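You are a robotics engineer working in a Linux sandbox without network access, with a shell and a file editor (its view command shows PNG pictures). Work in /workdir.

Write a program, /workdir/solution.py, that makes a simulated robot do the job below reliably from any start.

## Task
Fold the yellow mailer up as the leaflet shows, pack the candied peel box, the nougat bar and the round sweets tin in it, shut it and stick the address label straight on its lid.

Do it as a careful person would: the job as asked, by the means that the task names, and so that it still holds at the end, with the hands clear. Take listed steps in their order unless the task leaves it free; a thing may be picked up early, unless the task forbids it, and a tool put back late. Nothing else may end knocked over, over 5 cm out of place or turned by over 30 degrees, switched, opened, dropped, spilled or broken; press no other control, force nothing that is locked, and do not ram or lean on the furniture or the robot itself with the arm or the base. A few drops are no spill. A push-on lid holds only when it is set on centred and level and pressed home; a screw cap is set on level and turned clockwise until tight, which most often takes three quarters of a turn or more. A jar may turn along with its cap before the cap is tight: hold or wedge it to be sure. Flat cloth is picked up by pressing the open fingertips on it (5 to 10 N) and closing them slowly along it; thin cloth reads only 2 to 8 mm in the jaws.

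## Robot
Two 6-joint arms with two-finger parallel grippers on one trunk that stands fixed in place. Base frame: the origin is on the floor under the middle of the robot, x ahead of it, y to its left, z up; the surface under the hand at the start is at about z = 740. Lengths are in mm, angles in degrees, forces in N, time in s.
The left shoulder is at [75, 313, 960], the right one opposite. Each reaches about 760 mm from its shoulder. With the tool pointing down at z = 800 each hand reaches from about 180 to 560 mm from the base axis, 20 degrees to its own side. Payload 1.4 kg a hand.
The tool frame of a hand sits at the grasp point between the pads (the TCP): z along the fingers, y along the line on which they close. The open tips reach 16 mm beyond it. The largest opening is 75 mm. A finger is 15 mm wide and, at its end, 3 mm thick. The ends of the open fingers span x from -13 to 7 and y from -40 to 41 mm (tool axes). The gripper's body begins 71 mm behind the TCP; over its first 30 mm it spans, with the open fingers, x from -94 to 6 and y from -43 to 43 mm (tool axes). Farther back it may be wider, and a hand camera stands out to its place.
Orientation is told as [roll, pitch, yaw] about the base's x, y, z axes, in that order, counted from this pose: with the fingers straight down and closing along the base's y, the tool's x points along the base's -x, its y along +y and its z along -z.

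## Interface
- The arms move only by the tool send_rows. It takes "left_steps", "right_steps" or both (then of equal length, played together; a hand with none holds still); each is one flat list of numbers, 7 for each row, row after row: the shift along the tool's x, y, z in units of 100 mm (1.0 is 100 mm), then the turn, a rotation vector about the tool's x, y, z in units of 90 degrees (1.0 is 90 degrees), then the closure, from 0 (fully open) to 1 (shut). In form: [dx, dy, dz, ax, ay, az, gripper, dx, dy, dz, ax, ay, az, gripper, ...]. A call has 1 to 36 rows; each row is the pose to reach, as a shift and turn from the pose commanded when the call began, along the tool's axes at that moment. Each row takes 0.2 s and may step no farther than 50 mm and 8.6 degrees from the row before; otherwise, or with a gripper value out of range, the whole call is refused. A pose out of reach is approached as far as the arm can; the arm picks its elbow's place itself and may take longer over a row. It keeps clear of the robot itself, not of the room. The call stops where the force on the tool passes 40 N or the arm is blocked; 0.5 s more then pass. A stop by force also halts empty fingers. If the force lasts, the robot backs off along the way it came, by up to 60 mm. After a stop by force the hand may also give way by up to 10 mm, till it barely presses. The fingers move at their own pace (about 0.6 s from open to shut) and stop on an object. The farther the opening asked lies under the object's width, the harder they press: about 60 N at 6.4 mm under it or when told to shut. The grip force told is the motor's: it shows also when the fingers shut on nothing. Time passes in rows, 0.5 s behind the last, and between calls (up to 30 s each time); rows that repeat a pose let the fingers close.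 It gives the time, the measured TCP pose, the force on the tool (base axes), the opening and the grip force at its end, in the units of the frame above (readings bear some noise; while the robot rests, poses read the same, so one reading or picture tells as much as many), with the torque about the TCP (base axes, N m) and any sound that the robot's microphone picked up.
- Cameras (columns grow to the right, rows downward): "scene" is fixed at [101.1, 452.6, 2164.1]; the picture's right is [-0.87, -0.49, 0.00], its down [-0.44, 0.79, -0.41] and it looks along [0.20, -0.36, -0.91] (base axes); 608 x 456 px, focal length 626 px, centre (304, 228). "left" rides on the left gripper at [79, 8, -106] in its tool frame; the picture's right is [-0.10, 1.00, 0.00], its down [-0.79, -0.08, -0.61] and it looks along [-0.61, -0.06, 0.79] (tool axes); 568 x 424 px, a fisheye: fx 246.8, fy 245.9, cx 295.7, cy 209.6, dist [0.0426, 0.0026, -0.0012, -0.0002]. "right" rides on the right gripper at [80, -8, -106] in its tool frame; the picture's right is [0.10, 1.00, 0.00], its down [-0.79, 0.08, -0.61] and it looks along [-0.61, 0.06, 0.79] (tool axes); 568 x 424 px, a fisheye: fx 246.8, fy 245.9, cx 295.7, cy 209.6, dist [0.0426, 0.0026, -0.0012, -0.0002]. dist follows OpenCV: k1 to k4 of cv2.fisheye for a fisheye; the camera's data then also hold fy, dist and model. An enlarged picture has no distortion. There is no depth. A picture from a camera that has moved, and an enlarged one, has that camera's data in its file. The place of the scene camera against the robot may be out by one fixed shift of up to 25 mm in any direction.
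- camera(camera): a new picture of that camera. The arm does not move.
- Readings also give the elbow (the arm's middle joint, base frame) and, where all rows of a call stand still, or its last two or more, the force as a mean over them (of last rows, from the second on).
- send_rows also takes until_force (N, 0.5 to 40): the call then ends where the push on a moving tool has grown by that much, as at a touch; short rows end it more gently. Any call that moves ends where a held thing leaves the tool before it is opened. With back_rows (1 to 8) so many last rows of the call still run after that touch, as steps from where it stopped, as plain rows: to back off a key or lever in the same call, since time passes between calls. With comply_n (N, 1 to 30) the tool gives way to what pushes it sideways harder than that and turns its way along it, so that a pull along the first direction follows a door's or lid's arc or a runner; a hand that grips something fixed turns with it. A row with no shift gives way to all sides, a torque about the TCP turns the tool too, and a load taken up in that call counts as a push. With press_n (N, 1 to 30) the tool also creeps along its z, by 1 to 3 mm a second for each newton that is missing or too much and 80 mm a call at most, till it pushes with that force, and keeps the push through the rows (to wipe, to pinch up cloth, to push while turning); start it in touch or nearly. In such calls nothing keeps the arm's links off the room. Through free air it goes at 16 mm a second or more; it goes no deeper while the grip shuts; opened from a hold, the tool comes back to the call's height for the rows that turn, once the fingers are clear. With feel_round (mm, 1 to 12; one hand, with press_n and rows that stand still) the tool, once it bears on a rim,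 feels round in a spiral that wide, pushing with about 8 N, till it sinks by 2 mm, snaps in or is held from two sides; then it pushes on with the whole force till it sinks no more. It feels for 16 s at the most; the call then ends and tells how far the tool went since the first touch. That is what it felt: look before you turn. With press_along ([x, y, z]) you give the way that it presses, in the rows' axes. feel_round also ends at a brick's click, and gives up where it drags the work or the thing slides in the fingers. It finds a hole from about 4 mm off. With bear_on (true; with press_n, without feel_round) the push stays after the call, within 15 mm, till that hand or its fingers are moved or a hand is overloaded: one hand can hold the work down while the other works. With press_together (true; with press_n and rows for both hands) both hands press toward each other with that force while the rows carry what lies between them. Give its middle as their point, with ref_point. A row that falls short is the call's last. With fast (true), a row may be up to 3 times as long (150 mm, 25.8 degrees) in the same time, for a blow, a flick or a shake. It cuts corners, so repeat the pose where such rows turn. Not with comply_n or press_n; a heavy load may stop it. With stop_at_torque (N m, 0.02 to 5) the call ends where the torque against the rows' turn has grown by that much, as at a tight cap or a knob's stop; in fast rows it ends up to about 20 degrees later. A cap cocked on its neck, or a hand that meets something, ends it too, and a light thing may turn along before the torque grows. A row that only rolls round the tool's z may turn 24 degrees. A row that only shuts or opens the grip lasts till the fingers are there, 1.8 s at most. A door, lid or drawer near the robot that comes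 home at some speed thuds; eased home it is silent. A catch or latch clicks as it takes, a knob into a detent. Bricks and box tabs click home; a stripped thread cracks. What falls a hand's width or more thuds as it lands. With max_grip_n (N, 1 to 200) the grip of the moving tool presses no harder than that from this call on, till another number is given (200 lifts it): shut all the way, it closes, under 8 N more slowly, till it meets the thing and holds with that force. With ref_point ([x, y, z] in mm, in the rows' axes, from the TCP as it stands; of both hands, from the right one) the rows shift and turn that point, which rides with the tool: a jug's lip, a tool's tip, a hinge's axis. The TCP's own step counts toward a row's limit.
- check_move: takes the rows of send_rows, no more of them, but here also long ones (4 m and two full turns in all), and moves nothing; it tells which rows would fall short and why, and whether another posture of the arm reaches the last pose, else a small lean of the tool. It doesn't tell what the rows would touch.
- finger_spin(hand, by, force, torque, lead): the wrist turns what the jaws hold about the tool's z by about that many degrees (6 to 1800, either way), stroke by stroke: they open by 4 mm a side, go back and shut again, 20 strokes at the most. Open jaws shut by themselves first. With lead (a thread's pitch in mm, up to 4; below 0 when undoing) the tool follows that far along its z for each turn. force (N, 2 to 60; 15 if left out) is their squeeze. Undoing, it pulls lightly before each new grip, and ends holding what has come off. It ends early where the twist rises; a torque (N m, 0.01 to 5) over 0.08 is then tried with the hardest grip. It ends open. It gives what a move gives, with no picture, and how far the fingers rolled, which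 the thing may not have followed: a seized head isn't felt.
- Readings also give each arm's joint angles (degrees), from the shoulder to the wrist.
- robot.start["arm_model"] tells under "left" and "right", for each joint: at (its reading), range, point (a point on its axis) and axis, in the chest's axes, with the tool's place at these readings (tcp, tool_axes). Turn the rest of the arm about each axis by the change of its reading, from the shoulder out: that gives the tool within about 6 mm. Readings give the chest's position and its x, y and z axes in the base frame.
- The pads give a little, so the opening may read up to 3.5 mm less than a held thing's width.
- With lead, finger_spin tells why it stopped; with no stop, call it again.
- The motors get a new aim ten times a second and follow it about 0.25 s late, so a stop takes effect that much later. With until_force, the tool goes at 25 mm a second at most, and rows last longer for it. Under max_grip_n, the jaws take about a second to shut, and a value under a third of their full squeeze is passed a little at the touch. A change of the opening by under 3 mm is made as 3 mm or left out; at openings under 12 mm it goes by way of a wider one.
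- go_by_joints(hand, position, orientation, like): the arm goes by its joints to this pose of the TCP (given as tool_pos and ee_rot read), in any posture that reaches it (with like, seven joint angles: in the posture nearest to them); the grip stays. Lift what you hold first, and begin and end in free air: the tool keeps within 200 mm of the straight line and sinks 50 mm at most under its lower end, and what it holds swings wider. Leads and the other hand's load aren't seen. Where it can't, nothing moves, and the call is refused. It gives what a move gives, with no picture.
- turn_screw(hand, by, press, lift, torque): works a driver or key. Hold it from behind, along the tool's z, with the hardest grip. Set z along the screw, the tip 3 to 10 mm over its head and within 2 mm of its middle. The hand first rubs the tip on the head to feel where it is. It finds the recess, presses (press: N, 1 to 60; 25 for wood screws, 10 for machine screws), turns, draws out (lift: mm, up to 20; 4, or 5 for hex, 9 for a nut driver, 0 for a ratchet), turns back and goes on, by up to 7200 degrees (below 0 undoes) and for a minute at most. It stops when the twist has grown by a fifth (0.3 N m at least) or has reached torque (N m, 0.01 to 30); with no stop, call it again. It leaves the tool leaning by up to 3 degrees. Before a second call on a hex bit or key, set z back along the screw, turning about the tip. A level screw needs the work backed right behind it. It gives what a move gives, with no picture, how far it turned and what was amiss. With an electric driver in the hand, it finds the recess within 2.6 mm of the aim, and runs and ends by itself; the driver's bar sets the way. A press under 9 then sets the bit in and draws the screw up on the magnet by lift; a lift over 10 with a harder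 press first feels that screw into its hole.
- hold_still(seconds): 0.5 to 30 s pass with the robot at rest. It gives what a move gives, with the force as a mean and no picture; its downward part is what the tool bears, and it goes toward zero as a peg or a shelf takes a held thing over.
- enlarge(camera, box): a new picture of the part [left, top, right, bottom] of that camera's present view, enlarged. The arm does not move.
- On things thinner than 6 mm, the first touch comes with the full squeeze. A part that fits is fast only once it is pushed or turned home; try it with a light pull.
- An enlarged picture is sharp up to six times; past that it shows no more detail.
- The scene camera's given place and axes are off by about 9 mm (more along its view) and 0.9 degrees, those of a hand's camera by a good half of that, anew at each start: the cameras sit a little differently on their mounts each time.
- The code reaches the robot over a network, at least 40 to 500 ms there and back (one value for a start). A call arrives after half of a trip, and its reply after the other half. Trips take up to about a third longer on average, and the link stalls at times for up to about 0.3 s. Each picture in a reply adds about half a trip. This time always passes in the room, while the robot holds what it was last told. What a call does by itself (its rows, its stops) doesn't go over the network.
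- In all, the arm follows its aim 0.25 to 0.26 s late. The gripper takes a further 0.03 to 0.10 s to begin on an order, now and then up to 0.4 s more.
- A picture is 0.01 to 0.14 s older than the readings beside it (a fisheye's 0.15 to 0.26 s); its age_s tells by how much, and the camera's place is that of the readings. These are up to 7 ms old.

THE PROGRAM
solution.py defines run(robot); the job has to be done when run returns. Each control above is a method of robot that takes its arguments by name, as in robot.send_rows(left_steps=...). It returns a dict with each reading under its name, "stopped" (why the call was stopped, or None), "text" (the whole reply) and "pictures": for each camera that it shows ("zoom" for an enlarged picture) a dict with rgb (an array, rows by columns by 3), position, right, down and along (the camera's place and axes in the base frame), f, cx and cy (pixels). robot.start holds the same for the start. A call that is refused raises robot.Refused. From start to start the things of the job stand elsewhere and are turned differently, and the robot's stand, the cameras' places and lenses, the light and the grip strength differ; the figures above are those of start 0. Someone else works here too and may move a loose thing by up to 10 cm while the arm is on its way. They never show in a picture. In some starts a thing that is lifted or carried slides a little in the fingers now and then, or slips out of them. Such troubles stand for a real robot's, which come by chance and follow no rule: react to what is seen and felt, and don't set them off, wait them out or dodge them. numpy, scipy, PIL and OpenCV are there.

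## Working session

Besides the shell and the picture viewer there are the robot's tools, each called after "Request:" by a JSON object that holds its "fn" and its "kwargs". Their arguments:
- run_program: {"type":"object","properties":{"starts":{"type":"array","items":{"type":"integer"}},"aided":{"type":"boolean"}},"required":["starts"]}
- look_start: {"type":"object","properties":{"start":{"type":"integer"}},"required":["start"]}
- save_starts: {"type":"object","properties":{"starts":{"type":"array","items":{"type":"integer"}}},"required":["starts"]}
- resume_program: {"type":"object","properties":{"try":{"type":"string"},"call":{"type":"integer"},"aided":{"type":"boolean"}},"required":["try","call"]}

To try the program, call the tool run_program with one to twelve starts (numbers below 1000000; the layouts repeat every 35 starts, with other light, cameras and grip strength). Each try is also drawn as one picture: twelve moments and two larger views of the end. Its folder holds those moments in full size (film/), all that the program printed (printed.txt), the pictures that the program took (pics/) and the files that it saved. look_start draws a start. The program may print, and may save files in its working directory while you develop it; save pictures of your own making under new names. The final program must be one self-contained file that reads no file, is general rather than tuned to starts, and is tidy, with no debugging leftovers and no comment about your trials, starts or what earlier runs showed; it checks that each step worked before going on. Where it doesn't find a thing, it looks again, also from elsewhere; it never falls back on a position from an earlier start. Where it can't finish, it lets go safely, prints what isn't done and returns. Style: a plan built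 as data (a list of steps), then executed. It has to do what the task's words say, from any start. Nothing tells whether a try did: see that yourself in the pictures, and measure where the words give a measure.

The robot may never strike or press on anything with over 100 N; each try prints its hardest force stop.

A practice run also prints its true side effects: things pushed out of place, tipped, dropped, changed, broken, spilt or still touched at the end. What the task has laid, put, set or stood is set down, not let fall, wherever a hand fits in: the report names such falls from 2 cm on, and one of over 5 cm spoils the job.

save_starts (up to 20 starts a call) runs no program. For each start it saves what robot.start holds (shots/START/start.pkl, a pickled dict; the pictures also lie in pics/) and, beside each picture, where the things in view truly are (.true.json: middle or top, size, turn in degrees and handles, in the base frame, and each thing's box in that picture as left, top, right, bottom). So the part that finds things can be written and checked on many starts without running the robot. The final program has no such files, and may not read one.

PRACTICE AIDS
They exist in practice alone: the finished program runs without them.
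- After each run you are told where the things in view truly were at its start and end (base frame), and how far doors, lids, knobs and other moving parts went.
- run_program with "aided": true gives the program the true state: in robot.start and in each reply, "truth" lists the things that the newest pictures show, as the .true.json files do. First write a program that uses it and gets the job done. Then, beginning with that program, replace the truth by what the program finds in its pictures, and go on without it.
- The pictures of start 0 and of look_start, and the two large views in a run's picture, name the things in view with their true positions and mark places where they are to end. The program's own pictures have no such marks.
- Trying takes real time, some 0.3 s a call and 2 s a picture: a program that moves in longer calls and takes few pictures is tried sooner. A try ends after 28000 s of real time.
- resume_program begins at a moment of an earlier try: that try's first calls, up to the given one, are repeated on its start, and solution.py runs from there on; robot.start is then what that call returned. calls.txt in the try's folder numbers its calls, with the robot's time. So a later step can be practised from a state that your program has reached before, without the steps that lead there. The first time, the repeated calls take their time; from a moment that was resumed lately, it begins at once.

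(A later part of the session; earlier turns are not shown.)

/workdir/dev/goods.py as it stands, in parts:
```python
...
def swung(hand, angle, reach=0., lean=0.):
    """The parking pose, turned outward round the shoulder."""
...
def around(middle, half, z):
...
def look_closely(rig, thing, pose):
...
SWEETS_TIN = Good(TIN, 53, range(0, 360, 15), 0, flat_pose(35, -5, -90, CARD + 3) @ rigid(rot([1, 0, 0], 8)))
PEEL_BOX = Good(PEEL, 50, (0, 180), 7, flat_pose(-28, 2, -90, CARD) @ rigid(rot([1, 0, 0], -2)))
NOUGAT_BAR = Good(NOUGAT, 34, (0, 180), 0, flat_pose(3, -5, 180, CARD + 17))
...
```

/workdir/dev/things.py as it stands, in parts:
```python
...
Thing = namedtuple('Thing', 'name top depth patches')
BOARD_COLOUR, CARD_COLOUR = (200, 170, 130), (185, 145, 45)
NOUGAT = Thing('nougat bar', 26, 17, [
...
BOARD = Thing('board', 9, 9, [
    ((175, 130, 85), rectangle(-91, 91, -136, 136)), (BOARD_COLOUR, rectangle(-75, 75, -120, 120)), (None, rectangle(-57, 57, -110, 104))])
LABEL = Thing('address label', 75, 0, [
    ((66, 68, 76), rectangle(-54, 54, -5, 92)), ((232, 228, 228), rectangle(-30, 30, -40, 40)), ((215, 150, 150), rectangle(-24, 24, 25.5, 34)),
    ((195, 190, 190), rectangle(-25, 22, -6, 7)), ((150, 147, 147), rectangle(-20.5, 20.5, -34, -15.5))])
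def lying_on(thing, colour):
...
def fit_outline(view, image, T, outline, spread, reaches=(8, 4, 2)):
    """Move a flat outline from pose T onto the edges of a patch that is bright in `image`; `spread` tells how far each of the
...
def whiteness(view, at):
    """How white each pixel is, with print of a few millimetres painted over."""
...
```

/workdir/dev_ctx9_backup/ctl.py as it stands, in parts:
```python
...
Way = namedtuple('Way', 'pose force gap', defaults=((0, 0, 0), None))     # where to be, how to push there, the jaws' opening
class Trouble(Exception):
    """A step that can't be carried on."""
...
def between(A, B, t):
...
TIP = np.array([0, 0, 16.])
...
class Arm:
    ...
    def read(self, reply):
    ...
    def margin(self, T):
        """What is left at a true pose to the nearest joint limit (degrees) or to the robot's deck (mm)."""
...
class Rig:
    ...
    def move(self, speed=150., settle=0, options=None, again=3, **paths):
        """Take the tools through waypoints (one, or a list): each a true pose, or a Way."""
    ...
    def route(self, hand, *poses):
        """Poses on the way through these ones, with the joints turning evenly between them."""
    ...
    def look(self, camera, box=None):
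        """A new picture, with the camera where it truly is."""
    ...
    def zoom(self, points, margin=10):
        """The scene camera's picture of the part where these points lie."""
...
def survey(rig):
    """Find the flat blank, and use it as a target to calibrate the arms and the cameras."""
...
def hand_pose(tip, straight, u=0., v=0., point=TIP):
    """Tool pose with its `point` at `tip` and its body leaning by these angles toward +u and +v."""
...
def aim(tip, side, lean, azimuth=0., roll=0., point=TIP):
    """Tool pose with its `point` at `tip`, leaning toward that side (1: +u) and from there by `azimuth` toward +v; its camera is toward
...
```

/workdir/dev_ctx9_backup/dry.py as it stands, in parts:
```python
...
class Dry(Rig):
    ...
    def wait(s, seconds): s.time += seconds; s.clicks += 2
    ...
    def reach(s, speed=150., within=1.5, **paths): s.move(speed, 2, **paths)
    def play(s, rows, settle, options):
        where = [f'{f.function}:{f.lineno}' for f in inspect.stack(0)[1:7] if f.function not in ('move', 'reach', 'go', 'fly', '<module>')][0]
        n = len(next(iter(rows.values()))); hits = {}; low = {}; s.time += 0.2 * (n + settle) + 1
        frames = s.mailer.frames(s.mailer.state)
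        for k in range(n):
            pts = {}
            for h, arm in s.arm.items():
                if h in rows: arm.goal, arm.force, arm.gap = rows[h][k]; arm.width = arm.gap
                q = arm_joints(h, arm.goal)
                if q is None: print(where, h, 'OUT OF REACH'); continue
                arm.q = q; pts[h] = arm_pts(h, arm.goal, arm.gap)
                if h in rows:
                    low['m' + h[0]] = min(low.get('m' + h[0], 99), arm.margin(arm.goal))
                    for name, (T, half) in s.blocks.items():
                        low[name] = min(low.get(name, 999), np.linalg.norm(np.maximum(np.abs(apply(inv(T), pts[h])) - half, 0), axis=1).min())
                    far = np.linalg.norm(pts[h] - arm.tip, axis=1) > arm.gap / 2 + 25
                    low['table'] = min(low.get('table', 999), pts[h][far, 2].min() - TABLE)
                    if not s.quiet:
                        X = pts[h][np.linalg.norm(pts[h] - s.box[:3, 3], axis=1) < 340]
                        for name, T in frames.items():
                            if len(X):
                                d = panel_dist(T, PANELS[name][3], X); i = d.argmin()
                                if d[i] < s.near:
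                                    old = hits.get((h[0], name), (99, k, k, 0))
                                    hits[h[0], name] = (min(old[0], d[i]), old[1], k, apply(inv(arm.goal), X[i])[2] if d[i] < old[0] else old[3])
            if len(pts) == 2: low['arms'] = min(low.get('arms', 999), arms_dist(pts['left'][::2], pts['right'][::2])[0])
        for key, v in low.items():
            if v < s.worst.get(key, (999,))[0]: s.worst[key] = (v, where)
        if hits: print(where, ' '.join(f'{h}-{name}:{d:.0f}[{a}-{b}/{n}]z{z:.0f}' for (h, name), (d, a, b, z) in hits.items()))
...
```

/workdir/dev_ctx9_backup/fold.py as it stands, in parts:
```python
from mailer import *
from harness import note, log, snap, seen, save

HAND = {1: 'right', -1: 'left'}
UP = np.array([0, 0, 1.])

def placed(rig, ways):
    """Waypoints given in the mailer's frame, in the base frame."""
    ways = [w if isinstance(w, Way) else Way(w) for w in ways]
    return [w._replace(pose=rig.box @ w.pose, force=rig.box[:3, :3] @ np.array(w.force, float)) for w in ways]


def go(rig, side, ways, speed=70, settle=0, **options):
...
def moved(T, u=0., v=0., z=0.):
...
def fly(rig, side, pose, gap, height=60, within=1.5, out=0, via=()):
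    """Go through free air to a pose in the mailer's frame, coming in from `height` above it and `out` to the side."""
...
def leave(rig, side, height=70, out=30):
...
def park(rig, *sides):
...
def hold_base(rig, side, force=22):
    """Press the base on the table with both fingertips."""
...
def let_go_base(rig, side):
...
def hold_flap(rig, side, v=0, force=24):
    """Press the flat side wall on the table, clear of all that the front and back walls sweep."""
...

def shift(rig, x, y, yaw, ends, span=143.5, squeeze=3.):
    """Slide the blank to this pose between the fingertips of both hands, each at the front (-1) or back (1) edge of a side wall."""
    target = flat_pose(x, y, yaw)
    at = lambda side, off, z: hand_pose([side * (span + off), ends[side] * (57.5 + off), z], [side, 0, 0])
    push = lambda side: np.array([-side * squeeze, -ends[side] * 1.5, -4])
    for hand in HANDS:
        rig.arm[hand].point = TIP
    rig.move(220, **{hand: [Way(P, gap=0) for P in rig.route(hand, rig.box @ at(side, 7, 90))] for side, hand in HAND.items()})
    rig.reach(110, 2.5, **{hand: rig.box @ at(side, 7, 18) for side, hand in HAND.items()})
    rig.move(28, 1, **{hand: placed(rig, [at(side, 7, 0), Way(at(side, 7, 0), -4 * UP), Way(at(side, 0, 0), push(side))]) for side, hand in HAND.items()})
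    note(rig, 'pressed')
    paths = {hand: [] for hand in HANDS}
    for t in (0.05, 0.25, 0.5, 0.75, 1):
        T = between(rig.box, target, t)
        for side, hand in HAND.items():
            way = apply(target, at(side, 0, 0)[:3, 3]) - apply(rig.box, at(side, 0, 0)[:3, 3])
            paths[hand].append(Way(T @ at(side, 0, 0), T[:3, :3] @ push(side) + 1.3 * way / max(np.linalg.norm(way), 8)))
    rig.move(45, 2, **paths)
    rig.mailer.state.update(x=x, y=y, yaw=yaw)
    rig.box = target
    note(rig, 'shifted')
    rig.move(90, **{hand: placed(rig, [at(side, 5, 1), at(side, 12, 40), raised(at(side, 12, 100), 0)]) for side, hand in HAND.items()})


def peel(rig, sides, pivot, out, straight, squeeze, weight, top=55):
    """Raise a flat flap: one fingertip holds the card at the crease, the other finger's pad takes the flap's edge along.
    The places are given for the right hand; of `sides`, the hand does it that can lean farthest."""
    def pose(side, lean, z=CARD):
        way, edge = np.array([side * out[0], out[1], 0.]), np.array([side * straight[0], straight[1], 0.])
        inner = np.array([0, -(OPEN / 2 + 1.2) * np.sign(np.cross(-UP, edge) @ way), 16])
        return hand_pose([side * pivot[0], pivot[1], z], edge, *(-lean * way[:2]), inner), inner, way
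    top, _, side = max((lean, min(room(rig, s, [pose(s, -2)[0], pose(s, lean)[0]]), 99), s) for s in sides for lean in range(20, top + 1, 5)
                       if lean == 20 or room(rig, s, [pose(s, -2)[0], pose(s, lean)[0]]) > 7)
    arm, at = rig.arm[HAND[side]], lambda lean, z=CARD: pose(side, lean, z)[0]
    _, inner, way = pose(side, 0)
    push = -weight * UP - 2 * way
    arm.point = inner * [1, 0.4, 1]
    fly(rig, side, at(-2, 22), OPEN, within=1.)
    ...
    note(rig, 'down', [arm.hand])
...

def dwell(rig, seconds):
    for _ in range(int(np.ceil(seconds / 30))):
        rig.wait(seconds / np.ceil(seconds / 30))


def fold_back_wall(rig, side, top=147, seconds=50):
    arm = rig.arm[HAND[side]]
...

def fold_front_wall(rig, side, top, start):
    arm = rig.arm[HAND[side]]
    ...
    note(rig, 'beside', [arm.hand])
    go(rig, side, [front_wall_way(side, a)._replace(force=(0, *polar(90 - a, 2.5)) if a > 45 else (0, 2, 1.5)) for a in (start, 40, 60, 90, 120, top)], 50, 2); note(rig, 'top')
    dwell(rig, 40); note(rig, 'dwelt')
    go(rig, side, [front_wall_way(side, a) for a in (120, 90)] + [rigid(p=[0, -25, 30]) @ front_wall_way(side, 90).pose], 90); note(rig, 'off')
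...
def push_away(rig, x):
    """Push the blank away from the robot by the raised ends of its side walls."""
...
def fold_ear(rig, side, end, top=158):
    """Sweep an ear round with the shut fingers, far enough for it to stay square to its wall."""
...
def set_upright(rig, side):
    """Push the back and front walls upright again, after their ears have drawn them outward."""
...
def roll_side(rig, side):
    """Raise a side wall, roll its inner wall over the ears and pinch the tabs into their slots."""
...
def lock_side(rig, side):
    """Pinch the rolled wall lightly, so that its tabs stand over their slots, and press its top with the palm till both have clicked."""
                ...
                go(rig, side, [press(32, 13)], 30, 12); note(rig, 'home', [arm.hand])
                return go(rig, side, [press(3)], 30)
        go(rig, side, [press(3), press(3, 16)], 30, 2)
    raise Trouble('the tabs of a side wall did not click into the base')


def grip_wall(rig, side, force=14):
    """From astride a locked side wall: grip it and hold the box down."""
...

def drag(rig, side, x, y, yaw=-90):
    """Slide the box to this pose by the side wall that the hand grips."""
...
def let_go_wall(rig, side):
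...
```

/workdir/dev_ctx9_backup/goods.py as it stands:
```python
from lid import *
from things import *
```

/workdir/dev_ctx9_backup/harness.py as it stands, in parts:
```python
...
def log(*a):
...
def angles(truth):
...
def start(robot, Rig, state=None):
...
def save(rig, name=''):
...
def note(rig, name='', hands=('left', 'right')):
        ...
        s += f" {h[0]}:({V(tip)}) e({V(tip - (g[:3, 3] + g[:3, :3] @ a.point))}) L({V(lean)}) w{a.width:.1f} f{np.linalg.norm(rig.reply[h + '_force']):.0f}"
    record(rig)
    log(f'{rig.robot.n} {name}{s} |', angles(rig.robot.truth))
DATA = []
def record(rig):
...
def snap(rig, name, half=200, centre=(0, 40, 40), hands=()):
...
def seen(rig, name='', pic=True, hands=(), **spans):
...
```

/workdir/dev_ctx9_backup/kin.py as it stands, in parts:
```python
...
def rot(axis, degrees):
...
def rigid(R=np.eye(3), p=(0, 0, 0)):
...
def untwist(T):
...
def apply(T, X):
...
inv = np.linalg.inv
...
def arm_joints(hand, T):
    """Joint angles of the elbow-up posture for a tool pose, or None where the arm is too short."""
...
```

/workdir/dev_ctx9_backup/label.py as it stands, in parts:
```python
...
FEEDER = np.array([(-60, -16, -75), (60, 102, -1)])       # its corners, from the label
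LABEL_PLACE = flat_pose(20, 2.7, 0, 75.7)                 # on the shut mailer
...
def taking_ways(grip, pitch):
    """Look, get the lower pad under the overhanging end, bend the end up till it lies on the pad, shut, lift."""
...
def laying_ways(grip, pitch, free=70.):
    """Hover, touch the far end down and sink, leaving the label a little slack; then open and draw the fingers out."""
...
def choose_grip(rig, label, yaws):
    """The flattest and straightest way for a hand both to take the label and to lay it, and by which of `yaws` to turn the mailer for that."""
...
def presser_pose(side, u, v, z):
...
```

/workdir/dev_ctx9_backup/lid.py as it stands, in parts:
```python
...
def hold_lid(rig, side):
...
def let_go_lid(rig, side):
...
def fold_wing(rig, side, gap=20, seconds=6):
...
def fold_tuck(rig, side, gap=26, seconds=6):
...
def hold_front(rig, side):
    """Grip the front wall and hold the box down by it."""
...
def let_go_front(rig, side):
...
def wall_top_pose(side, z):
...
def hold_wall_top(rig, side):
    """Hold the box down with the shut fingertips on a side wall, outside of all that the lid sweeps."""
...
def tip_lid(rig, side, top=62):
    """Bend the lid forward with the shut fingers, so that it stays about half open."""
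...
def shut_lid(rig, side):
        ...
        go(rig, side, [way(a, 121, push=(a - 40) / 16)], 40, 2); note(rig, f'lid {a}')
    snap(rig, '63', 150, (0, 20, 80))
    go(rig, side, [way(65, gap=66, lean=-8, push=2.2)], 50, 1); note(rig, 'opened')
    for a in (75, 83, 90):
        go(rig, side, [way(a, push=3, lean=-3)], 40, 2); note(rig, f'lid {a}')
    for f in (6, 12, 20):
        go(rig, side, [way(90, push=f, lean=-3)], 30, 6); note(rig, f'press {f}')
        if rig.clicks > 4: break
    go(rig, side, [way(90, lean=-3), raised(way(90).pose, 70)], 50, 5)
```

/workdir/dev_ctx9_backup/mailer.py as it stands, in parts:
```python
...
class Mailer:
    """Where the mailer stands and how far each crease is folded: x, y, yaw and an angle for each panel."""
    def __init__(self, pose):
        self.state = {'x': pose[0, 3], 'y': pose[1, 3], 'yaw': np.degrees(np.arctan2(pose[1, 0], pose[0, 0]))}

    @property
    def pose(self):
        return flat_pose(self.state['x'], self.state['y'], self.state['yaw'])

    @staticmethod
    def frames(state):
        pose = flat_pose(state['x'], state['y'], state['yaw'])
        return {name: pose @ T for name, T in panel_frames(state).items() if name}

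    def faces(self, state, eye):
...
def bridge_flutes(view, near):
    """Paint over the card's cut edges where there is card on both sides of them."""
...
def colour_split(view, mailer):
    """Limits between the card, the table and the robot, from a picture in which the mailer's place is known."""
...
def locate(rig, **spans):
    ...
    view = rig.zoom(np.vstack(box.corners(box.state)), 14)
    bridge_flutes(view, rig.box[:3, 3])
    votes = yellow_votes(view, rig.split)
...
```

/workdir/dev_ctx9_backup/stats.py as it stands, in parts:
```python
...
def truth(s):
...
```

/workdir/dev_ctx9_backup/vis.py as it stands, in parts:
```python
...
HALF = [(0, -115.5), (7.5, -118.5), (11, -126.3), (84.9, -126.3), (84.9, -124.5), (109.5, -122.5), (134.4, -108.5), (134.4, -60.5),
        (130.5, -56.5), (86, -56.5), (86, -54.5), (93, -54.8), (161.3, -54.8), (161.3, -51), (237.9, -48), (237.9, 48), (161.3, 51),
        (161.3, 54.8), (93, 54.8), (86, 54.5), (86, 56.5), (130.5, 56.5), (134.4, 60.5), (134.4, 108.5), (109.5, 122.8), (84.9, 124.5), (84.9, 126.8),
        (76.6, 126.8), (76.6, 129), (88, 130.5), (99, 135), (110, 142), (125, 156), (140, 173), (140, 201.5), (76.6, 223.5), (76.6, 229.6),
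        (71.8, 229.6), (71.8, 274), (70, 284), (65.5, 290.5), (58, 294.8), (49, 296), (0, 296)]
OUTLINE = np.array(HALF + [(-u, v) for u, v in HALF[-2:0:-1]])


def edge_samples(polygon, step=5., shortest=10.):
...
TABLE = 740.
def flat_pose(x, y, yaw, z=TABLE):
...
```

View /workdir/pics/t.png

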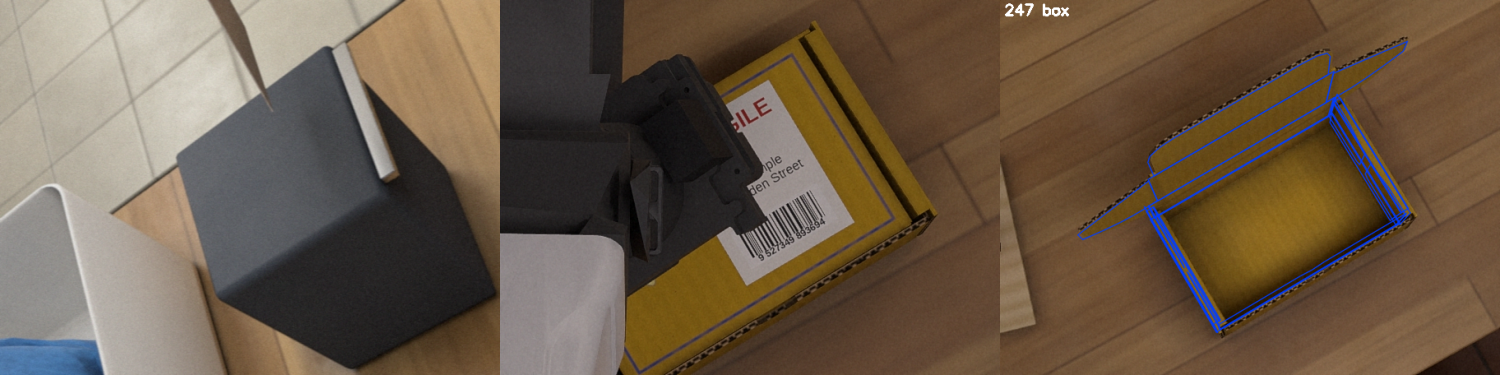

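```bash
cd /workdir; sed -i 's/(185, 145, 45)/(195, 148, 22)/' dev/things.py
python3 - <<'E'
p='/workdir/dev/fold.py'; s=open(p).read()
a=s.index('def shift('); b=s.index('def peel(')
s=s[:a]+'''def slide(rig, path, at, push):
    """Slide the mailer through these poses between the shut fingers of both hands. `at(side, off, z)` is a hand's pose `off` the
    mailer and `z` higher, and `push(side)` its push."""
    both = lambda ways: {hand: placed(rig, ways(side)) for side, hand in HAND.items()}
    for arm in rig.arm.values():
        arm.point = TIP
    rig.move(220, **{hand: [Way(P, gap=0) for P in rig.route(hand, rig.box @ at(side, 9, 90))] for side, hand in HAND.items()})
    rig.reach(110, 2.5, **both(lambda side: [at(side, 7, 18)]))
    rig.move(28, 1, **both(lambda side: [at(side, 7, 0), Way(at(side, 7, 0), push(side) * UP), Way(at(side, 0, 0), push(side))]))
    note(rig, 'pressed')
    paths = {}
    for side, hand in HAND.items():
        poses = [T @ at(side, 0, 0) for T in (rig.box, between(rig.box, path[0], 0.2), *path)]
        ahead = np.diff([T[:3, 3] for T in poses], axis=0)
        paths[hand] = [Way(T, (T @ inv(at(side, 0, 0)))[:3, :3] @ push(side) + (0.3 - 0.6 * push(side)[2]) * d / max(np.linalg.norm(d), 2))
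                       for T, d in zip(poses[1:], ahead)]
    rig.move(45, 2, **paths)
    rig.box = rig.mailer.pose = path[-1]
    note(rig, 'slid')
    rig.move(90, **both(lambda side: [at(side, 5, 1), at(side, 12, 40), at(side, 12, 100)]))
    park(rig, 1, -1)


def slide_blank(rig, target, far):
    """Slide the flat blank by two of its inner corners, so that no part of it gets farther from the robot than `far`."""
    path = [between(rig.box, target, t) for t in (0.25, 0.5, 0.75, 1)]
    path = [moved(T, min(far - apply(T, BLANK)[:, 0].max(), 0)) for T in path]
    corner = lambda way: lambda side, off, z: hand_pose([side * (143.5 + off), way * side * (57.5 + off), z], [side, 0, 0])
    way = max((1, -1), key=lambda way: min(12, *(rig.arm[HAND[side]].margin(T @ corner(way)(side, 9, z)) for side in HAND for z in (0, 90)
                                                 for T in (rig.box, target))) - way * untwist(inv(rig.box) @ target)[5] / 100)
    slide(rig, path, corner(way), lambda side: np.array([-side * 3, -way * side * 1.5, -4]))


'''+s[b:]
s=s.replace("from harness import note, log, snap, seen, save","from harness import note, log, note_thing, note_sight, save")
s=s.replace('''def dwell(rig, seconds):
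    for _ in range(int(np.ceil(seconds / 30))):
        rig.wait(seconds / np.ceil(seconds / 30))


''','')
s=s.replace("def fold_back_wall(rig, side, top=147, seconds=50):","def fold_back_wall(rig, side, top=147):").replace("dwell(rig, seconds)","rig.wait(25)")
s=s.replace("def fold_front_wall(rig, side, top, start):","def fold_front_wall(rig, side, start, top=145):").replace("dwell(rig, 40)","rig.wait(25)")
s=s.replace("for a in (start, 40, 60, 90, 120, top)]","for a in (start, 40, 60, 90, 120, top) if a >= start]")
s=s.replace('''    rig.mailer.state.update(x=x, y=y, yaw=yaw)
    rig.box = rig.mailer.pose
    rig.reach''','''    rig.box = rig.mailer.pose = target
    rig.reach''').replace("def drag(rig, side, x, y, yaw=-90):","def drag(rig, side, target):")
s=s.replace("""                return go(rig, side, [press(3)], 30)
        go(rig, side, [press(3), press(3, 16)], 30, 2)
    raise Trouble('the tabs of a side wall did not click into the base')""","""                go(rig, side, [press(3)], 30)
                return True
        go(rig, side, [press(3), press(3, 16)], 30, 2)
    return False""")
s=s.replace('''def placed(rig, ways):''','''def see(rig, **guesses):
    """Look at the mailer. For each crease that has moved, give the angle that it should have, and how far off that may be."""
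    rig.mailer.state.update({name: angle for name, (angle, _) in guesses.items() if angle is not None})
    spans = {name: span for name, (_, span) in guesses.items()}
    met, sighted = locate(rig, **spans)
    note_sight(rig, spans, met, sighted)
    return rig.mailer.state


def placed(rig, ways):''')
open(p,'w').write(s)

p='/workdir/dev/vis.py'; s=open(p).read()
s=s.replace("for u, v in HALF[-2:0:-1]])\n","for u, v in HALF[-2:0:-1]])\nBLANK = np.c_[OUTLINE, np.zeros(len(OUTLINE))]\n")
open(p,'w').write(s)

p='/workdir/dev/mailer.py'; s=open(p).read()
s=s.replace("""        self.state = {'x': pose[0, 3], 'y': pose[1, 3], 'yaw': np.degrees(np.arctan2(pose[1, 0], pose[0, 0]))}
""","""        self.state = {}
        self.pose = pose
""").replace("""self.state['y'], self.state['yaw'])

""","""self.state['y'], self.state['yaw'])

    @pose.setter
    def pose(self, T):
        self.state.update(x=T[0, 3], y=T[1, 3], yaw=untwist(T)[5])

""",1).replace("bridge_flutes(view, rig.box[:3, 3])","bridge_flutes(view, box.pose[:3, 3])")
open(p,'w').write(s)

p='/workdir/dev/lid.py'; s=open(p).read()
s=s.replace("    snap(rig, '63', 150, (0, 20, 80))\n","").replace("""    for f in (6, 12, 20):
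        go(rig, side, [way(90, push=f, lean=-3)], 30, 6); note(rig, f'press {f}')
        if rig.clicks > 4: break
""","""    go(rig, side, [way(90, push=12, lean=-3)], 30, 10); note(rig, 'pressed')
""")
open(p,'w').write(s)

p='/workdir/dev/label.py'; s=open(p).read()
s+='''

def turn_mailer(rig, target):
    slide(rig, [between(rig.box, target, t) for t in (0.5, 1)], lambda side, off, z: aim([side * (92 + 1.5 * off), 0, 35 + z], side, 32),
          lambda side: np.array([-side * 4., 0, 0]))


def take_label(rig, grip, label):
    """Tells whether the label was where it had been seen."""
    arm, ways = rig.arm[HAND[grip.side]], taking_ways(grip, grip.taking)
    rig.box, arm.point = label, TIP
    fly(rig, grip.side, ways[0].pose, ways[0].gap, 60, 2)
    rig.wait(0.5)
    view = rig.look(arm.hand)
    rig.box, share = fit_outline(view, whiteness(view, label[:3, 3]), label, LABEL.patches[1][1], [8, 8, 5, 0, 0, 3], (12, 6, 3, 2))
    note_thing(rig, f'hand {untwist(inv(label) @ rig.box)}', LABEL, rig.box, share)
    if share < 0.45:
        leave(rig, grip.side, 60, 0)
        return False
    rig.reach(40, 1, **{arm.hand: rig.box @ ways[1].pose})
    go(rig, grip.side, ways[2:3], 20, 2); note(rig, 'under', [arm.hand])
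    go(rig, grip.side, ways[3:7], 20, 2); note(rig, 'bent', [arm.hand])
    go(rig, grip.side, ways[7:8], 20, 6, max_grip_n=20); note(rig, 'shut', [arm.hand])
    go(rig, grip.side, ways[8:], 35); note(rig, 'lifted', [arm.hand])
    return True


def label_in_hand(rig, grip):
    """By how much the label that hangs over its place is off, across and in its turn; None if it isn't there."""
    hanging = rig.box @ rigid(rot([1, 0, 0], -grip.laying - 3), [0, 37, 13]) @ rigid(p=[0, -40, 0])
    view = rig.zoom(around(hanging[:2, 3], 70, hanging[2, 3]))
    pose, share = fit_outline(view, whiteness(view, hanging[:3, 3]), hanging, LABEL.patches[1][1], [6, 6, 2, 4, 1.5, 8], (10, 5, 3, 2))
    note_thing(rig, f'hanging {untwist(inv(hanging) @ pose)}', LABEL, pose, share)
    return untwist(inv(hanging) @ pose)


def lay_label(rig, grip):
    side, ways = grip.side, laying_ways(grip, grip.laying)
    press = lambda v, z=0., force=0., u=0.: Way(presser_pose(-side, u, v, z), -force * UP)
    rig.box = rig.mailer.pose @ LABEL_PLACE
    rig.arm[HAND[-side]].point = TIP
    fly(rig, side, ways[0].pose, 0, 50, 1)
    label_in_hand(rig, grip)
    go(rig, side, ways[1:5], 25, 3); note(rig, 'laid', [HAND[side]])
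    fly(rig, -side, press(22, 14).pose, 0, 4, 2, 25, [presser_pose(-side, -side * 110, 45, 50)])
    go(rig, -side, [press(22), press(22, 0, 6)], 30, 3); note(rig, 'held')
    go(rig, side, ways[5:6], 25, 3, max_grip_n=200)
    go(rig, side, ways[6:], 25, 2); note(rig, 'off', [HAND[side]])
    leave(rig, side, 25, 140)
    park(rig, side)
    for last, v in zip((22, 8, -10, -30), (8, -10, -30, 32)):
        go(rig, -side, [press(last), press(last, 14), press(v, 14)], 50, 1)
        go(rig, -side, [press(v), press(v, 0, 6)], 30, 4); note(rig, f'press {v}', [HAND[-side]])
    go(rig, -side, [press(32), press(32, 20), press(32, 60, u=-side * 110)], 80)
    park(rig, -side)


def stick_label(rig):
    label = find(rig, LABEL, 1)
    park(rig, 1)
    see(rig)
    cost, grip, yaw = choose_grip(rig, label, (0, 15, 28))
    log('grip', cost, grip, yaw)
    if yaw:
        turn_mailer(rig, rig.box @ flat_pose(0, yaw * 0.7, yaw, 0))
        see(rig)
        cost, grip, yaw = choose_grip(rig, label, (0,))
        log('grip', cost, grip, yaw)
    if not take_label(rig, grip, label):
        return False
    lay_label(rig, grip)
    see(rig)
    place = rig.box @ LABEL_PLACE
    pose, likeness = look_closely(rig, lying_on(LABEL, CARD_COLOUR), place)
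    note_thing(rig, f'stuck {untwist(inv(place) @ pose)}', LABEL, pose, likeness)
    return True
'''
open(p,'w').write(s)
E
cat > dev/steps.py <<'E'
from label import *

NAME = {1: 'r', -1: 'l'}


def calibrate_arms(rig):
    survey(rig)
    log('misfit', rig.debug['misfit'], len(rig.debug['tips']))
    rig.mailer = Mailer(rig.box)
    rig.split = colour_split(rig.zoom(apply(rig.box, BLANK), 14), rig.mailer)
    return True


def choose_places(rig):
    """Choose where, between the board and the label's feeder, the mailer lies for each part of the job."""
    board, label = find(rig, BOARD, -1), find(rig, LABEL, 1)
    park(rig, 1, -1)
    left = apply(board, np.c_[BOARD.patches[1][1], np.zeros(4)])[:, 1].min()
    right = apply(label, [(u, FEEDER[0, 1], 0) for u in FEEDER[:, 0]])[:, 1].max()
    rig.far = apply(rig.box, BLANK)[:, 0].max()
    spare = min((left - right - 533) / 2, 25)
    rig.places = {'flat': flat_pose(min(rig.far - 301, 340), np.clip(-10, right + 275 + spare, left - 258 - spare), -90),
                  'second side': flat_pose(400, max(right + 320, 10), -90), 'packing': flat_pose(397, 18, -90)}
    log('places', left, right, rig.far, rig.places['flat'][:2, 3])
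    return True


def place_blank(rig):
    def there():
        see(rig)
        off = untwist(inv(rig.places['flat']) @ rig.box)
        return np.all(np.abs(off[[0, 1, 5]]) < [12, 14, 4])
    if not there():
        slide_blank(rig, rig.places['flat'], rig.far)
        return there()
    return True


def raise_flap(rig, name, least, *how):
    held = peel(rig, *how)
    return see(rig, **{name: (15, 20)}, **({'base': (5, 8)} if name == 'B' else {}))[name] > least and held


def raise_back_wall(rig):
    hold_flap(rig, 1)
    fold_back_wall(rig, -1)
    leave(rig, 1)
    park(rig, 1, -1)
    rig.mailer.state['base'] = 0
    return see(rig, B=(75, 30), lid=(0, 10))['B'] > 70


def make_room(rig):
    push_away(rig, 400)
    park(rig, 1, -1)
    return see(rig)['x'] > 385


def raise_front_wall(rig):
    side = 1 if rig.box[1, 3] > 30 else -1
    hold_flap(rig, -side)
    fold_front_wall(rig, side, max(rig.mailer.state['F'] - 2, 8))
    leave(rig, -side)
    park(rig, 1, -1)
    return see(rig, F=(78, 30), B=(None, 10))['F'] > 70


def fold_first_ears(rig):
    hold_base(rig, 1)
    fold_ear(rig, -1, -1)
    fold_ear(rig, -1, 1)
    leave(rig, -1, 50, 90)
    see(rig, F=(72, 15), B=(62, 20), lfe=(88, 25), lbe=(85, 25))
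    set_upright(rig, -1)
    see(rig, F=(84, 10), B=(80, 10))
    return True


def lock_first_side(rig):
    roll_side(rig, -1)
    if not lock_side(rig, -1):
        raise Trouble('the tabs of a side wall did not click into the base')
    rig.mailer.state.update(lO=90, lT=90, lI=90, lfe=90, lbe=90, F=88, B=88)
    grip_wall(rig, -1)
    let_go_base(rig, 1)
    drag(rig, -1, rig.places['second side'])
    see(rig, B=(88, 3))
    return True


def fold_second_ears(rig):
    fold_ear(rig, 1, -1)
    fold_ear(rig, 1, 1)
    park(rig, 1)
    see(rig, F=(88, 4), B=(88, 4), rfe=(88, 25), rbe=(85, 25))
    return True


def lock_second_side(rig):
    roll_side(rig, 1)
    if not lock_side(rig, 1):
        raise Trouble('the tabs of a side wall did not click into the base')
    rig.mailer.state.update(rO=90, rT=90, rI=90, rfe=90, rbe=90, F=90, B=90)
    let_go_wall(rig, 1)
    park(rig, 1)
    drag(rig, -1, rig.places['packing'])
    let_go_wall(rig, -1)
    park(rig, -1)
    see(rig, B=(90, 2), lid=(0, 5), lW=(0, 15), rW=(0, 15))
    return True


def fold_lid_flaps(rig):
    hold_lid(rig, -1)
    fold_tuck(rig, 1)
    fold_wing(rig, 1)
    hold_front(rig, 1)
    let_go_lid(rig, -1)
    fold_wing(rig, -1)
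    let_go_front(rig, 1)
    park(rig, 1, -1)
    see(rig, lid=(0, 10), tuck=(89, 25), lW=(90, 25), rW=(90, 25))
    return True


def close_lid(rig):
    hold_wall_top(rig, 1)
    tip_lid(rig, -1)
    shut_lid(rig, -1)
    go(rig, 1, [wall_top_pose(1, 77), moved(wall_top_pose(1, 110), 40)])
    park(rig, 1, -1)
    rig.mailer.state.update(tuck=90, lW=90, rW=90)
    if see(rig, lid=(80, 35))['lid'] < 75:
        raise Trouble('the lid did not stay shut')
    return True


PLAN = [
    ('calibrate the arms on the flat mailer', calibrate_arms),
    ('find room for folding', choose_places),
    ('slide the flat mailer there', place_blank),
    ('lift the left side flap', raise_flap, 'lI', 8, [-1], (168.5, 0), (1, 0), (0, -1), 8, 16),
    ('lift the right side flap', raise_flap, 'rI', 8, [1], (168.5, 0), (1, 0), (0, -1), 8, 16),
    ('lift the front wall', raise_flap, 'F', 6, [1, -1], (45, -56), (0, -1), (1, 0), 11, 18),
    ('lift the back wall', raise_flap, 'B', 6, [1, -1], (108, 52), (0, 1), (1, 0), 15, 24),
    ('fold the back wall up', raise_back_wall),
    ('make room at the front wall', make_room),
    ('fold the front wall up', raise_front_wall),
    ('fold the left ears in', fold_first_ears),
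    ('roll and lock the left side wall', lock_first_side),
    ('fold the right ears in', fold_second_ears),
    ('roll and lock the right side wall', lock_second_side),
    ('pack the round sweets tin', pack, SWEETS_TIN),
    ('pack the candied peel box', pack, PEEL_BOX),
    ('pack the nougat bar', pack, NOUGAT_BAR),
    ("fold the lid's wings and tuck flap in", fold_lid_flaps),
    ('shut the lid', close_lid),
    ('stick the address label on the lid', stick_label),
]
E
python3 - <<'E'
p='/workdir/dev/harness.py'; s=open(p).read()
s+='''
def note_sight(rig, spans, met, sighted):
    s = rig.mailer.state
    log(f'{rig.robot.n} SEE {met}/{sighted}', ' '.join(f'{k}={s[k]:.0f}' for k in ['x', 'y', 'yaw', *spans]), '|', angles(rig.robot.truth))
    v = rig.view; pickle.dump((dict(rgb=v.rgb, pose=v.pose, f=v.f, centre=v.centre, dist=v.dist), dict(s), spans, rig.split, rig.robot.truth), open(f'see_{rig.robot.n:04d}.pkl', 'wb'))
def true_thing(rig, name):
    return ' '.join(f"{t['centre'][0]:.0f},{t['centre'][1]:.0f},{t['foot_top_z'][0]:.0f}-{t['foot_top_z'][1]:.0f},y{t['yaw']:.0f},t{t['tilt']}" for t in rig.robot.truth or [] if t['name'].endswith(name) and 'foot_top_z' in t)
def note_thing(rig, what, thing, pose, likeness):
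    rig.watch = thing.name
    log(f'{rig.robot.n} THING {what} {thing.name[-6:]} {likeness:.2f}', ','.join(f'{x:.0f}' for x in (*pose[:3, 3], np.degrees(np.arctan2(pose[1, 0], pose[0, 0])))), '|', true_thing(rig, thing.name))
def execute(robot, Rig, PLAN, state=None, stop=99, tries=2, before=None):
    rig = start(robot, Rig, state); rig.__dict__.setdefault('done', 0)
    try:
        if before: before(rig)
        for k in range(rig.done, min(len(PLAN), stop)):
            what, step, *args = PLAN[k]
            for n in range(tries):
                if step(rig, *args): break
                log('FAILED', k, what)
            else:
                print('gave up', k, what); return
            rig.done = k + 1; rig.watch = None; save(rig, f'{k} {what}')
        print('all done')
    except Exception as e:
        log('FAILED', rig.done, traceback.format_exc()); print('stopped', rig.done, repr(e)[:100])
    return rig
'''
s=s.replace("    record(rig)\n    log(f'{rig.robot.n} {name}{s} |', angles(rig.robot.truth))","    log(f'{rig.robot.n} {name}{s} |', angles(rig.robot.truth), true_thing(rig, rig.watch) if getattr(rig, 'watch', None) else '')")
open(p,'w').write(s)
E
cat > solution.py <<'E'
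import sys; sys.path.insert(0,'/workdir/dev')
from steps import *
from harness import execute
def run(robot):
    execute(robot,Rig,PLAN)
E
cat > dev/dryall.py <<'E'
"""Dev only: dry-plays the whole plan on true layouts. usage: dryall.py first last starts..."""
import sys; sys.path.insert(0,'/workdir/dev')
from dry import *
import harness
harness.note_thing = harness.note_sight = lambda *a, **k: None
import fold, goods, label, steps, things
from stats import truth
def play(n, first=1, last=99, show=False):
    T=truth(n); P=lambda name,z: flat_pose(*T[name]['centre'][:2],T[name]['yaw'],TABLE+z)
    m=T['yellow mailer']; r=Dry(*m['centre'][:2],m['yaw'],quiet=True,near=3)
    W={g.name:P(g.name,g.top) for g in (things.TIN,things.PEEL,things.NOUGAT,things.LABEL)}; W['board']=flat_pose(*T['candied peel box']['centre'][:2],T['round sweets tin']['yaw'],TABLE+9)
    r.blocks={'feeder':(W['address label']@rigid(p=[0,43,-38]),[60,59,37]),'board':(W['board']@rigid(p=[0,0,-4.5]),[75,120,4.5])}
    def find(rig,thing,side):
        rig.move(250,3,**{fold.HAND[side]:rig.route(fold.HAND[side],goods.swung(fold.HAND[side],35))}); return W[thing.name]
    def locate(rig,**s): rig.box=rig.mailer.pose; return 1,1
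    for mod in (fold,goods,label,steps):
        mod.find=find; mod.locate=locate; mod.spot=lambda v,t,mid,*a: W[t.name] if np.linalg.norm(W[t.name][:2,3]-mid)<5 else flat_pose(*mid,0); mod.fit_thing=lambda v,t,p,*a:(p,1.); mod.holds=lambda *a:True
        mod.fit_outline=lambda v,i,T,*a:(T,1.); mod.whiteness=lambda *a:None
    peel=fold.peel; steps.peel=lambda *a:(peel(*a),True)[1]; label.log=lambda *a: out.append(' '.join(map(str,a)))
    r.look=r.zoom=lambda *a:None; real=r.play; out=[]
    def quick(rows,settle,options):
        for h in rows: r.arm[h].goal,r.arm[h].force,r.arm[h].gap=rows[h][-1]; r.arm[h].q=arm_joints(h,r.arm[h].goal)
    for k,(what,step,*args) in list(enumerate(steps.PLAN))[1:last+1]:
        def wrapped(*a):
            (real if k>=first else quick)(*a)
            for arm in r.arm.values(): arm.width=70
        r.play=wrapped; r.quiet=not(show and k>=first)
        step(r,*args)
        bad=' '.join(f'{key}={v:.0f}@{w}' for key,(v,w) in sorted(r.worst.items()) if v<(8 if key!='table' else 2) and not(key=='board' and 'pick' in w))
        if bad: out.append(f'[{k}] {bad}')
        r.worst={}
    print(n,r.places['flat'][:2,3].round(),f'{r.time:.0f}s',' | '.join(out))
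if __name__=='__main__':
    for n in sys.argv[3:]: play(int(n.rstrip('s')),int(sys.argv[1]),int(sys.argv[2]),n.endswith('s'))
E
time python3 dev/dryall.py 1 99 14 2>&1 | tail -20
```

```text
14 [340. -75.] 876s [3] ml=1@wrapped:25 | [5] mr=0@wrapped:25 | [14] board=0@wrapped:25 | [15] board=0@wrapped:25 | [16] board=0@wrapped:25 | grip 105.0 Grip(side=1, turn=0, camera=1, taking=60, laying=36) 0 | [19] feeder=5@wrapped:25
real	0m27.055s
user	0m27.191s
sys	0m0.052s
```

```bash
cd /workdir; sed -i "s/'fly', '<module>')/'fly', '<module>', 'wrapped')/" dev/dry.py
(OMP_NUM_THREADS=1 python3 dev/dryall.py 1 99 0 1 2 3 4 5 6 7 8 9 > /tmp/d1.txt 2>&1 &) ; OMP_NUM_THREADS=1 python3 dev/dryall.py 1 99 10 11 12 13 14 15 16 17 18 19 > /tmp/d2.txt 2>&1; sleep 15; cat /tmp/d1.txt /tmp/d2.txt | sed 's/Grip(side=//; s/turn=//; s/camera=//; s/taking=//; s/laying=//g' | cut -c1-420
```

```text
slide:97 right OUT OF REACH
slide:97 right OUT OF REACH
slide:97 right OUT OF REACH
Traceback (most recent call last):
  File "/workdir/dev/dryall.py", line 34, in <module>
    for n in sys.argv[3:]: play(int(n.rstrip('s')),int(sys.argv[1]),int(sys.argv[2]),n.endswith('s'))
                           ~~~~^^^^^^^^^^^^^^^^^^^^^^^^^^^^^^^^^^^^^^^^^^^^^^^^^^^^^^^^^^^^^^^^^^^^^^
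  File "/workdir/dev/dryall.py", line 28, in play
    step(r,*args)
    ~~~~^^^^^^^^^
  File "/workdir/dev/label.py", line 121, in stick_label
    turn_mailer(rig, rig.box @ flat_pose(0, yaw * 0.7, yaw, 0))
    ~~~~~~~~~~~^^^^^^^^^^^^^^^^^^^^^^^^^^^^^^^^^^^^^^^^^^^^^^^^
  File "/workdir/dev/label.py", line 60, in turn_mailer
    slide(rig, [between(rig.box, target, t) for t in (0.5, 1)], lambda side, off, z: aim([side * (92 + 1.5 * off), 0, 35 + z], side, 32),
    ~~~~~^^^^^^^^^^^^^^^^^^^^^^^^^^^^^^^^^^^^^^^^^^^^^^^^^^^^^^^^^^^^^^^^^^^^^^^^^^^^^^^^^^^^^^^^^^^^^^^^^^^^^^^^^^^^^^^^^^^^^^^^^^^^^^^^
  File "/workdir/dev/fold.py", line 98, in slide
    park(rig, 1, -1)
    ~~~~^^^^^^^^^^^^
  File "/workdir/dev/fold.py", line 49, in park
    rig.move(250, **{HAND[side]: rig.route(HAND[side], park_pose(HAND[side])) for side in sides})
                                 ~~~~~~~~~^^^^^^^^^^^^^^^^^^^^^^^^^^^^^^^^^^^
  File "/workdir/dev/ctl.py", line 239, in route
    raise Trouble(f'the {hand} arm is too short for its path')
ctl.Trouble: the right arm is too short for its path
slide:97 right OUT OF REACH
slide:97 right OUT OF REACH
slide:97 right OUT OF REACH
Traceback (most recent call last):
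  File "/workdir/dev/dryall.py", line 34, in <module>
    for n in sys.argv[3:]: play(int(n.rstrip('s')),int(sys.argv[1]),int(sys.argv[2]),n.endswith('s'))
                           ~~~~^^^^^^^^^^^^^^^^^^^^^^^^^^^^^^^^^^^^^^^^^^^^^^^^^^^^^^^^^^^^^^^^^^^^^^
  File "/workdir/dev/dryall.py", line 28, in play
    step(r,*args)
    ~~~~^^^^^^^^^
  File "/workdir/dev/label.py", line 121, in stick_label
    turn_mailer(rig, rig.box @ flat_pose(0, yaw * 0.7, yaw, 0))
    ~~~~~~~~~~~^^^^^^^^^^^^^^^^^^^^^^^^^^^^^^^^^^^^^^^^^^^^^^^^
  File "/workdir/dev/label.py", line 60, in turn_mailer
    slide(rig, [between(rig.box, target, t) for t in (0.5, 1)], lambda side, off, z: aim([side * (92 + 1.5 * off), 0, 35 + z], side, 32),
    ~~~~~^^^^^^^^^^^^^^^^^^^^^^^^^^^^^^^^^^^^^^^^^^^^^^^^^^^^^^^^^^^^^^^^^^^^^^^^^^^^^^^^^^^^^^^^^^^^^^^^^^^^^^^^^^^^^^^^^^^^^^^^^^^^^^^^
  File "/workdir/dev/fold.py", line 98, in slide
    park(rig, 1, -1)
    ~~~~^^^^^^^^^^^^
  File "/workdir/dev/fold.py", line 49, in park
    rig.move(250, **{HAND[side]: rig.route(HAND[side], park_pose(HAND[side])) for side in sides})
                                 ~~~~~~~~~^^^^^^^^^^^^^^^^^^^^^^^^^^^^^^^^^^^
  File "/workdir/dev/ctl.py", line 239, in route
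    raise Trouble(f'the {hand} arm is too short for its path')
ctl.Trouble: the right arm is too short for its path
```

```bash
cd /workdir; cat > /tmp/a.py <<'E'
import sys; sys.path.insert(0,'/workdir/dev')
from dry import *
r=Dry(397,18)
for side,h in ((1,'right'),(-1,'left')):
  for lean in (25,32):
    for az in (-45,-30,-15,0,15):
      for roll in (0,30):
        ms=[r.arm[h].margin(r.box@flat_pose(0,yaw*k,yaw,0)@aim([side*(92+1.5*off),0,35+z],side,lean,az,roll)) for yaw,k in ((0,0),(28,.7),(28,0)) for off,z in ((0,0),(12,60))]
        if min(ms)>5: print(h,lean,az,roll,np.round(ms))
E
python3 /tmp/a.py
```

```text
right 25 -45 0 [36. 38. 59. 47. 62. 50.]
right 25 -45 30 [17. 20. 50. 50. 49. 52.]
right 25 -30 0 [42. 45. 47. 35. 51. 39.]
right 25 -30 30 [34. 37. 50. 38. 54. 42.]
right 25 -15 0 [51. 53. 34. 21. 39. 27.]
right 25 -15 30 [46. 48. 36. 24. 40. 29.]
right 25 0 30 [56. 48. 19.  5. 26. 14.]
right 32 -45 0 [28. 31. 62. 55. 57. 58.]
right 32 -45 30 [17. 20. 51. 53. 50. 52.]
right 32 -30 0 [36. 38. 53. 40. 57. 44.]
right 32 -30 30 [31. 33. 55. 43. 58. 47.]
right 32 -15 0 [45. 48. 36. 23. 41. 28.]
right 32 -15 30 [41. 43. 37. 25. 42. 30.]
left 25 -45 0 [33. 36. 18. 20. 16. 18.]
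left 25 -30 0 [40. 43. 23. 25. 19. 21.]
left 25 -15 0 [48. 51. 28. 30. 24. 25.]
left 25 -15 30 [43. 47. 22. 24. 18. 20.]
left 25 0 0 [56. 44. 35. 36. 30. 32.]
left 25 0 30 [54. 46. 30. 31. 25. 26.]
left 25 15 0 [45. 34. 43. 44. 38. 39.]
left 25 15 30 [46. 35. 39. 40. 34. 35.]
left 32 -45 0 [26. 28. 14. 14. 10. 11.]
left 32 -30 0 [34. 37. 16. 17. 12. 13.]
left 32 -15 0 [44. 47. 21. 22. 17. 18.]
left 32 -15 30 [40. 43. 16. 17. 12. 13.]
left 32 0 0 [55. 48. 29. 30. 24. 26.]
left 32 0 30 [52. 49. 25. 25. 20. 21.]
left 32 15 0 [46. 34. 39. 40. 34. 35.]
left 32 15 30 [46. 35. 35. 36. 30. 31.]
```

```bash
cd /workdir; sed -i 's/0, 35 + z\], side, 32),/0, 35 + 0.7 * z], side, 35, -10 - 10 * side),/' dev/label.py
(OMP_NUM_THREADS=1 python3 dev/dryall.py 1 99 0 1 2 3 4 5 6 7 8 9 > /tmp/d1.txt 2>&1 &) ; OMP_NUM_THREADS=1 python3 dev/dryall.py 1 99 10 11 12 13 14 15 16 17 18 19 > /tmp/d2.txt 2>&1; sleep 15; cat /tmp/d1.txt /tmp/d2.txt | grep -v '^ ' | sed 's/Grip(side=//g; s/turn=//g; s/camera=//g; s/taking=//g; s/laying=//g' | cut -c1-420
```

```text
0 [340. -72.] 892s [3] ml=2@leave:45 | [5] mr=-0@leave:45 | grip 108.55 1, 15, -1, 30, 36) 28 | grip 90.75 1, 15, -1, 30, 36) 0
1 [340. -43.] 878s [3] ml=1@leave:45 | [4] mr=5@leave:45 | [5] mr=4@leave:45 | grip 102.0 1, -30, 1, 48, 36) 0 | [19] arms=3@park:49 feeder=7@take_label:77 mr=2@lay_label:98
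2 [340. -75.] 890s [3] ml=1@leave:45 | [4] feeder=7@peel:125 | [5] mr=0@leave:45 | grip 110.05 1, 15, -1, 36, 36) 28 | grip 92.25 1, 15, -1, 36, 36) 0
3 [340. -29.] 880s [3] ml=4@leave:45 | [4] mr=3@leave:45 | [5] mr=3@leave:45 | grip 98.5585912608235 1, 15, 1, 48, 36) 0 | [19] mr=-1@leave:45
4 [310. 123.] 881s [2] ml=7@slide:97 | [4] mr=2@leave:45 | [5] mr=-10@peel:124 | [7] ml=3@fold_back_wall:163 | [8] ml=4@push_away:193 | [10] ml=-2@leave:45 | [13] feeder=0@roll_side:254 | [17] feeder=0@fold_wing:65 | grip 110.05361045068506 -1, -30, -1, 54, 36) 0 | [19] feeder=5@take_label:77 ml=-9@leave:45
5 [340.  16.] 889s [3] ml=0@leave:45 | [4] mr=0@leave:45 | [5] ml=2@leave:45 | [13] feeder=0@roll_side:254 | [17] feeder=0@fold_wing:65 | grip 113.8 1, 30, -1, 30, 30) 28 | grip 96.0 1, 30, -1, 30, 30) 0
6 [340.  -9.] 891s [3] ml=1@leave:45 | [4] mr=5@leave:45 | [5] mr=1@leave:45 | [13] feeder=0@roll_side:254 | grip 110.05 1, 15, -1, 36, 36) 28 | grip 92.25 1, 15, -1, 36, 36) 0
7 [340. -35.] 897s [3] ml=3@leave:45 | [4] mr=4@leave:45 | [5] mr=4@leave:45 | grip 104.8 1, 0, -1, 24, 36) 28 | grip 87.0 1, 0, -1, 24, 36) 0
8 [340. -78.] 894s [3] ml=1@leave:45 | [5] mr=0@leave:45 | grip 104.8 1, 0, -1, 24, 36) 28 | grip 87.0 1, 0, -1, 24, 36) 0
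9 [340.  46.] 894s [3] ml=6@leave:45 | [4] feeder=0@peel:125 mr=0@leave:45 | [5] ml=4@leave:45 | [13] feeder=0@roll_side:254 | [17] feeder=0@fold_wing:65 | grip 113.8 1, 30, -1, 30, 30) 28 | grip 96.0 1, 30, -1, 30, 30) 0
10 [ 340. -109.] 894s [3] ml=1@leave:45 | [5] mr=2@leave:45 | [11] mr=8@let_go_base:67 | grip 104.8 1, 0, -1, 24, 36) 28 | grip 87.0 1, 0, -1, 24, 36) 0
11 [334.  55.] 882s [4] mr=-1@leave:45 | [5] ml=-0@leave:45 | [13] feeder=8@roll_side:254 | [17] feeder=0@fold_wing:65 | grip 95.25 1, -15, 1, 48, 36) 0
12 [340. -67.] 889s [3] ml=3@leave:45 | [4] feeder=0@peel:124 | [5] mr=-0@leave:45 | grip 113.05 1, 15, -1, 48, 36) 28 | grip 95.25 1, 15, -1, 48, 36) 0
13 [340.  53.] 877s [3] ml=7@leave:45 | [4] mr=-1@leave:45 | [5] ml=-1@leave:45 | [13] feeder=3@roll_side:254 | [17] feeder=0@fold_wing:65 | grip 114.07268667605013 1, -30, 1, 60, 36) 0 | [19] arms=3@park:49 feeder=2@take_label:77 mr=2@lay_label:98
14 [340. -75.] 876s [3] ml=1@leave:45 | [5] mr=0@leave:45 | grip 105.0 1, 0, 1, 60, 36) 0 | [19] feeder=5@take_label:77
15 [340. -54.] 874s [3] ml=-1@leave:45 | [4] mr=8@leave:45 | [5] mr=-1@leave:45 | grip 100.5 1, -30, 1, 42, 36) 0 | [19] arms=3@park:49 mr=2@lay_label:98
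16 [333. -10.] 880s [3] ml=2@leave:45 | [4] mr=-0@leave:45 | [5] mr=3@leave:45 | grip 174.03034053303713 1, -30, 1, 72, 36) 0 | [19] arms=3@park:49 feeder=3@take_label:76 mr=2@lay_label:98
17 [333.   2.] 880s [3] ml=4@leave:45 | [4] mr=3@leave:45 | [5] ml=2@leave:45 | grip 102.0 1, -30, 1, 48, 36) 0 | [19] arms=3@park:49 feeder=7@take_label:77 mr=2@lay_label:98
18 [340. -24.] 891s [3] ml=5@leave:45 | [4] mr=2@leave:45 | [5] mr=3@leave:45 | grip 110.05 1, 15, -1, 36, 36) 28 | grip 92.25 1, 15, -1, 36, 36) 0
19 [340.  21.] 878s [3] ml=1@leave:45 | [4] mr=-1@leave:45 | [5] ml=2@leave:45 | [13] feeder=5@roll_side:254 | [17] feeder=1@fold_wing:65 | grip 100.5 1, -30, 1, 42, 36) 0 | [19] arms=3@park:49 mr=2@lay_label:98
```

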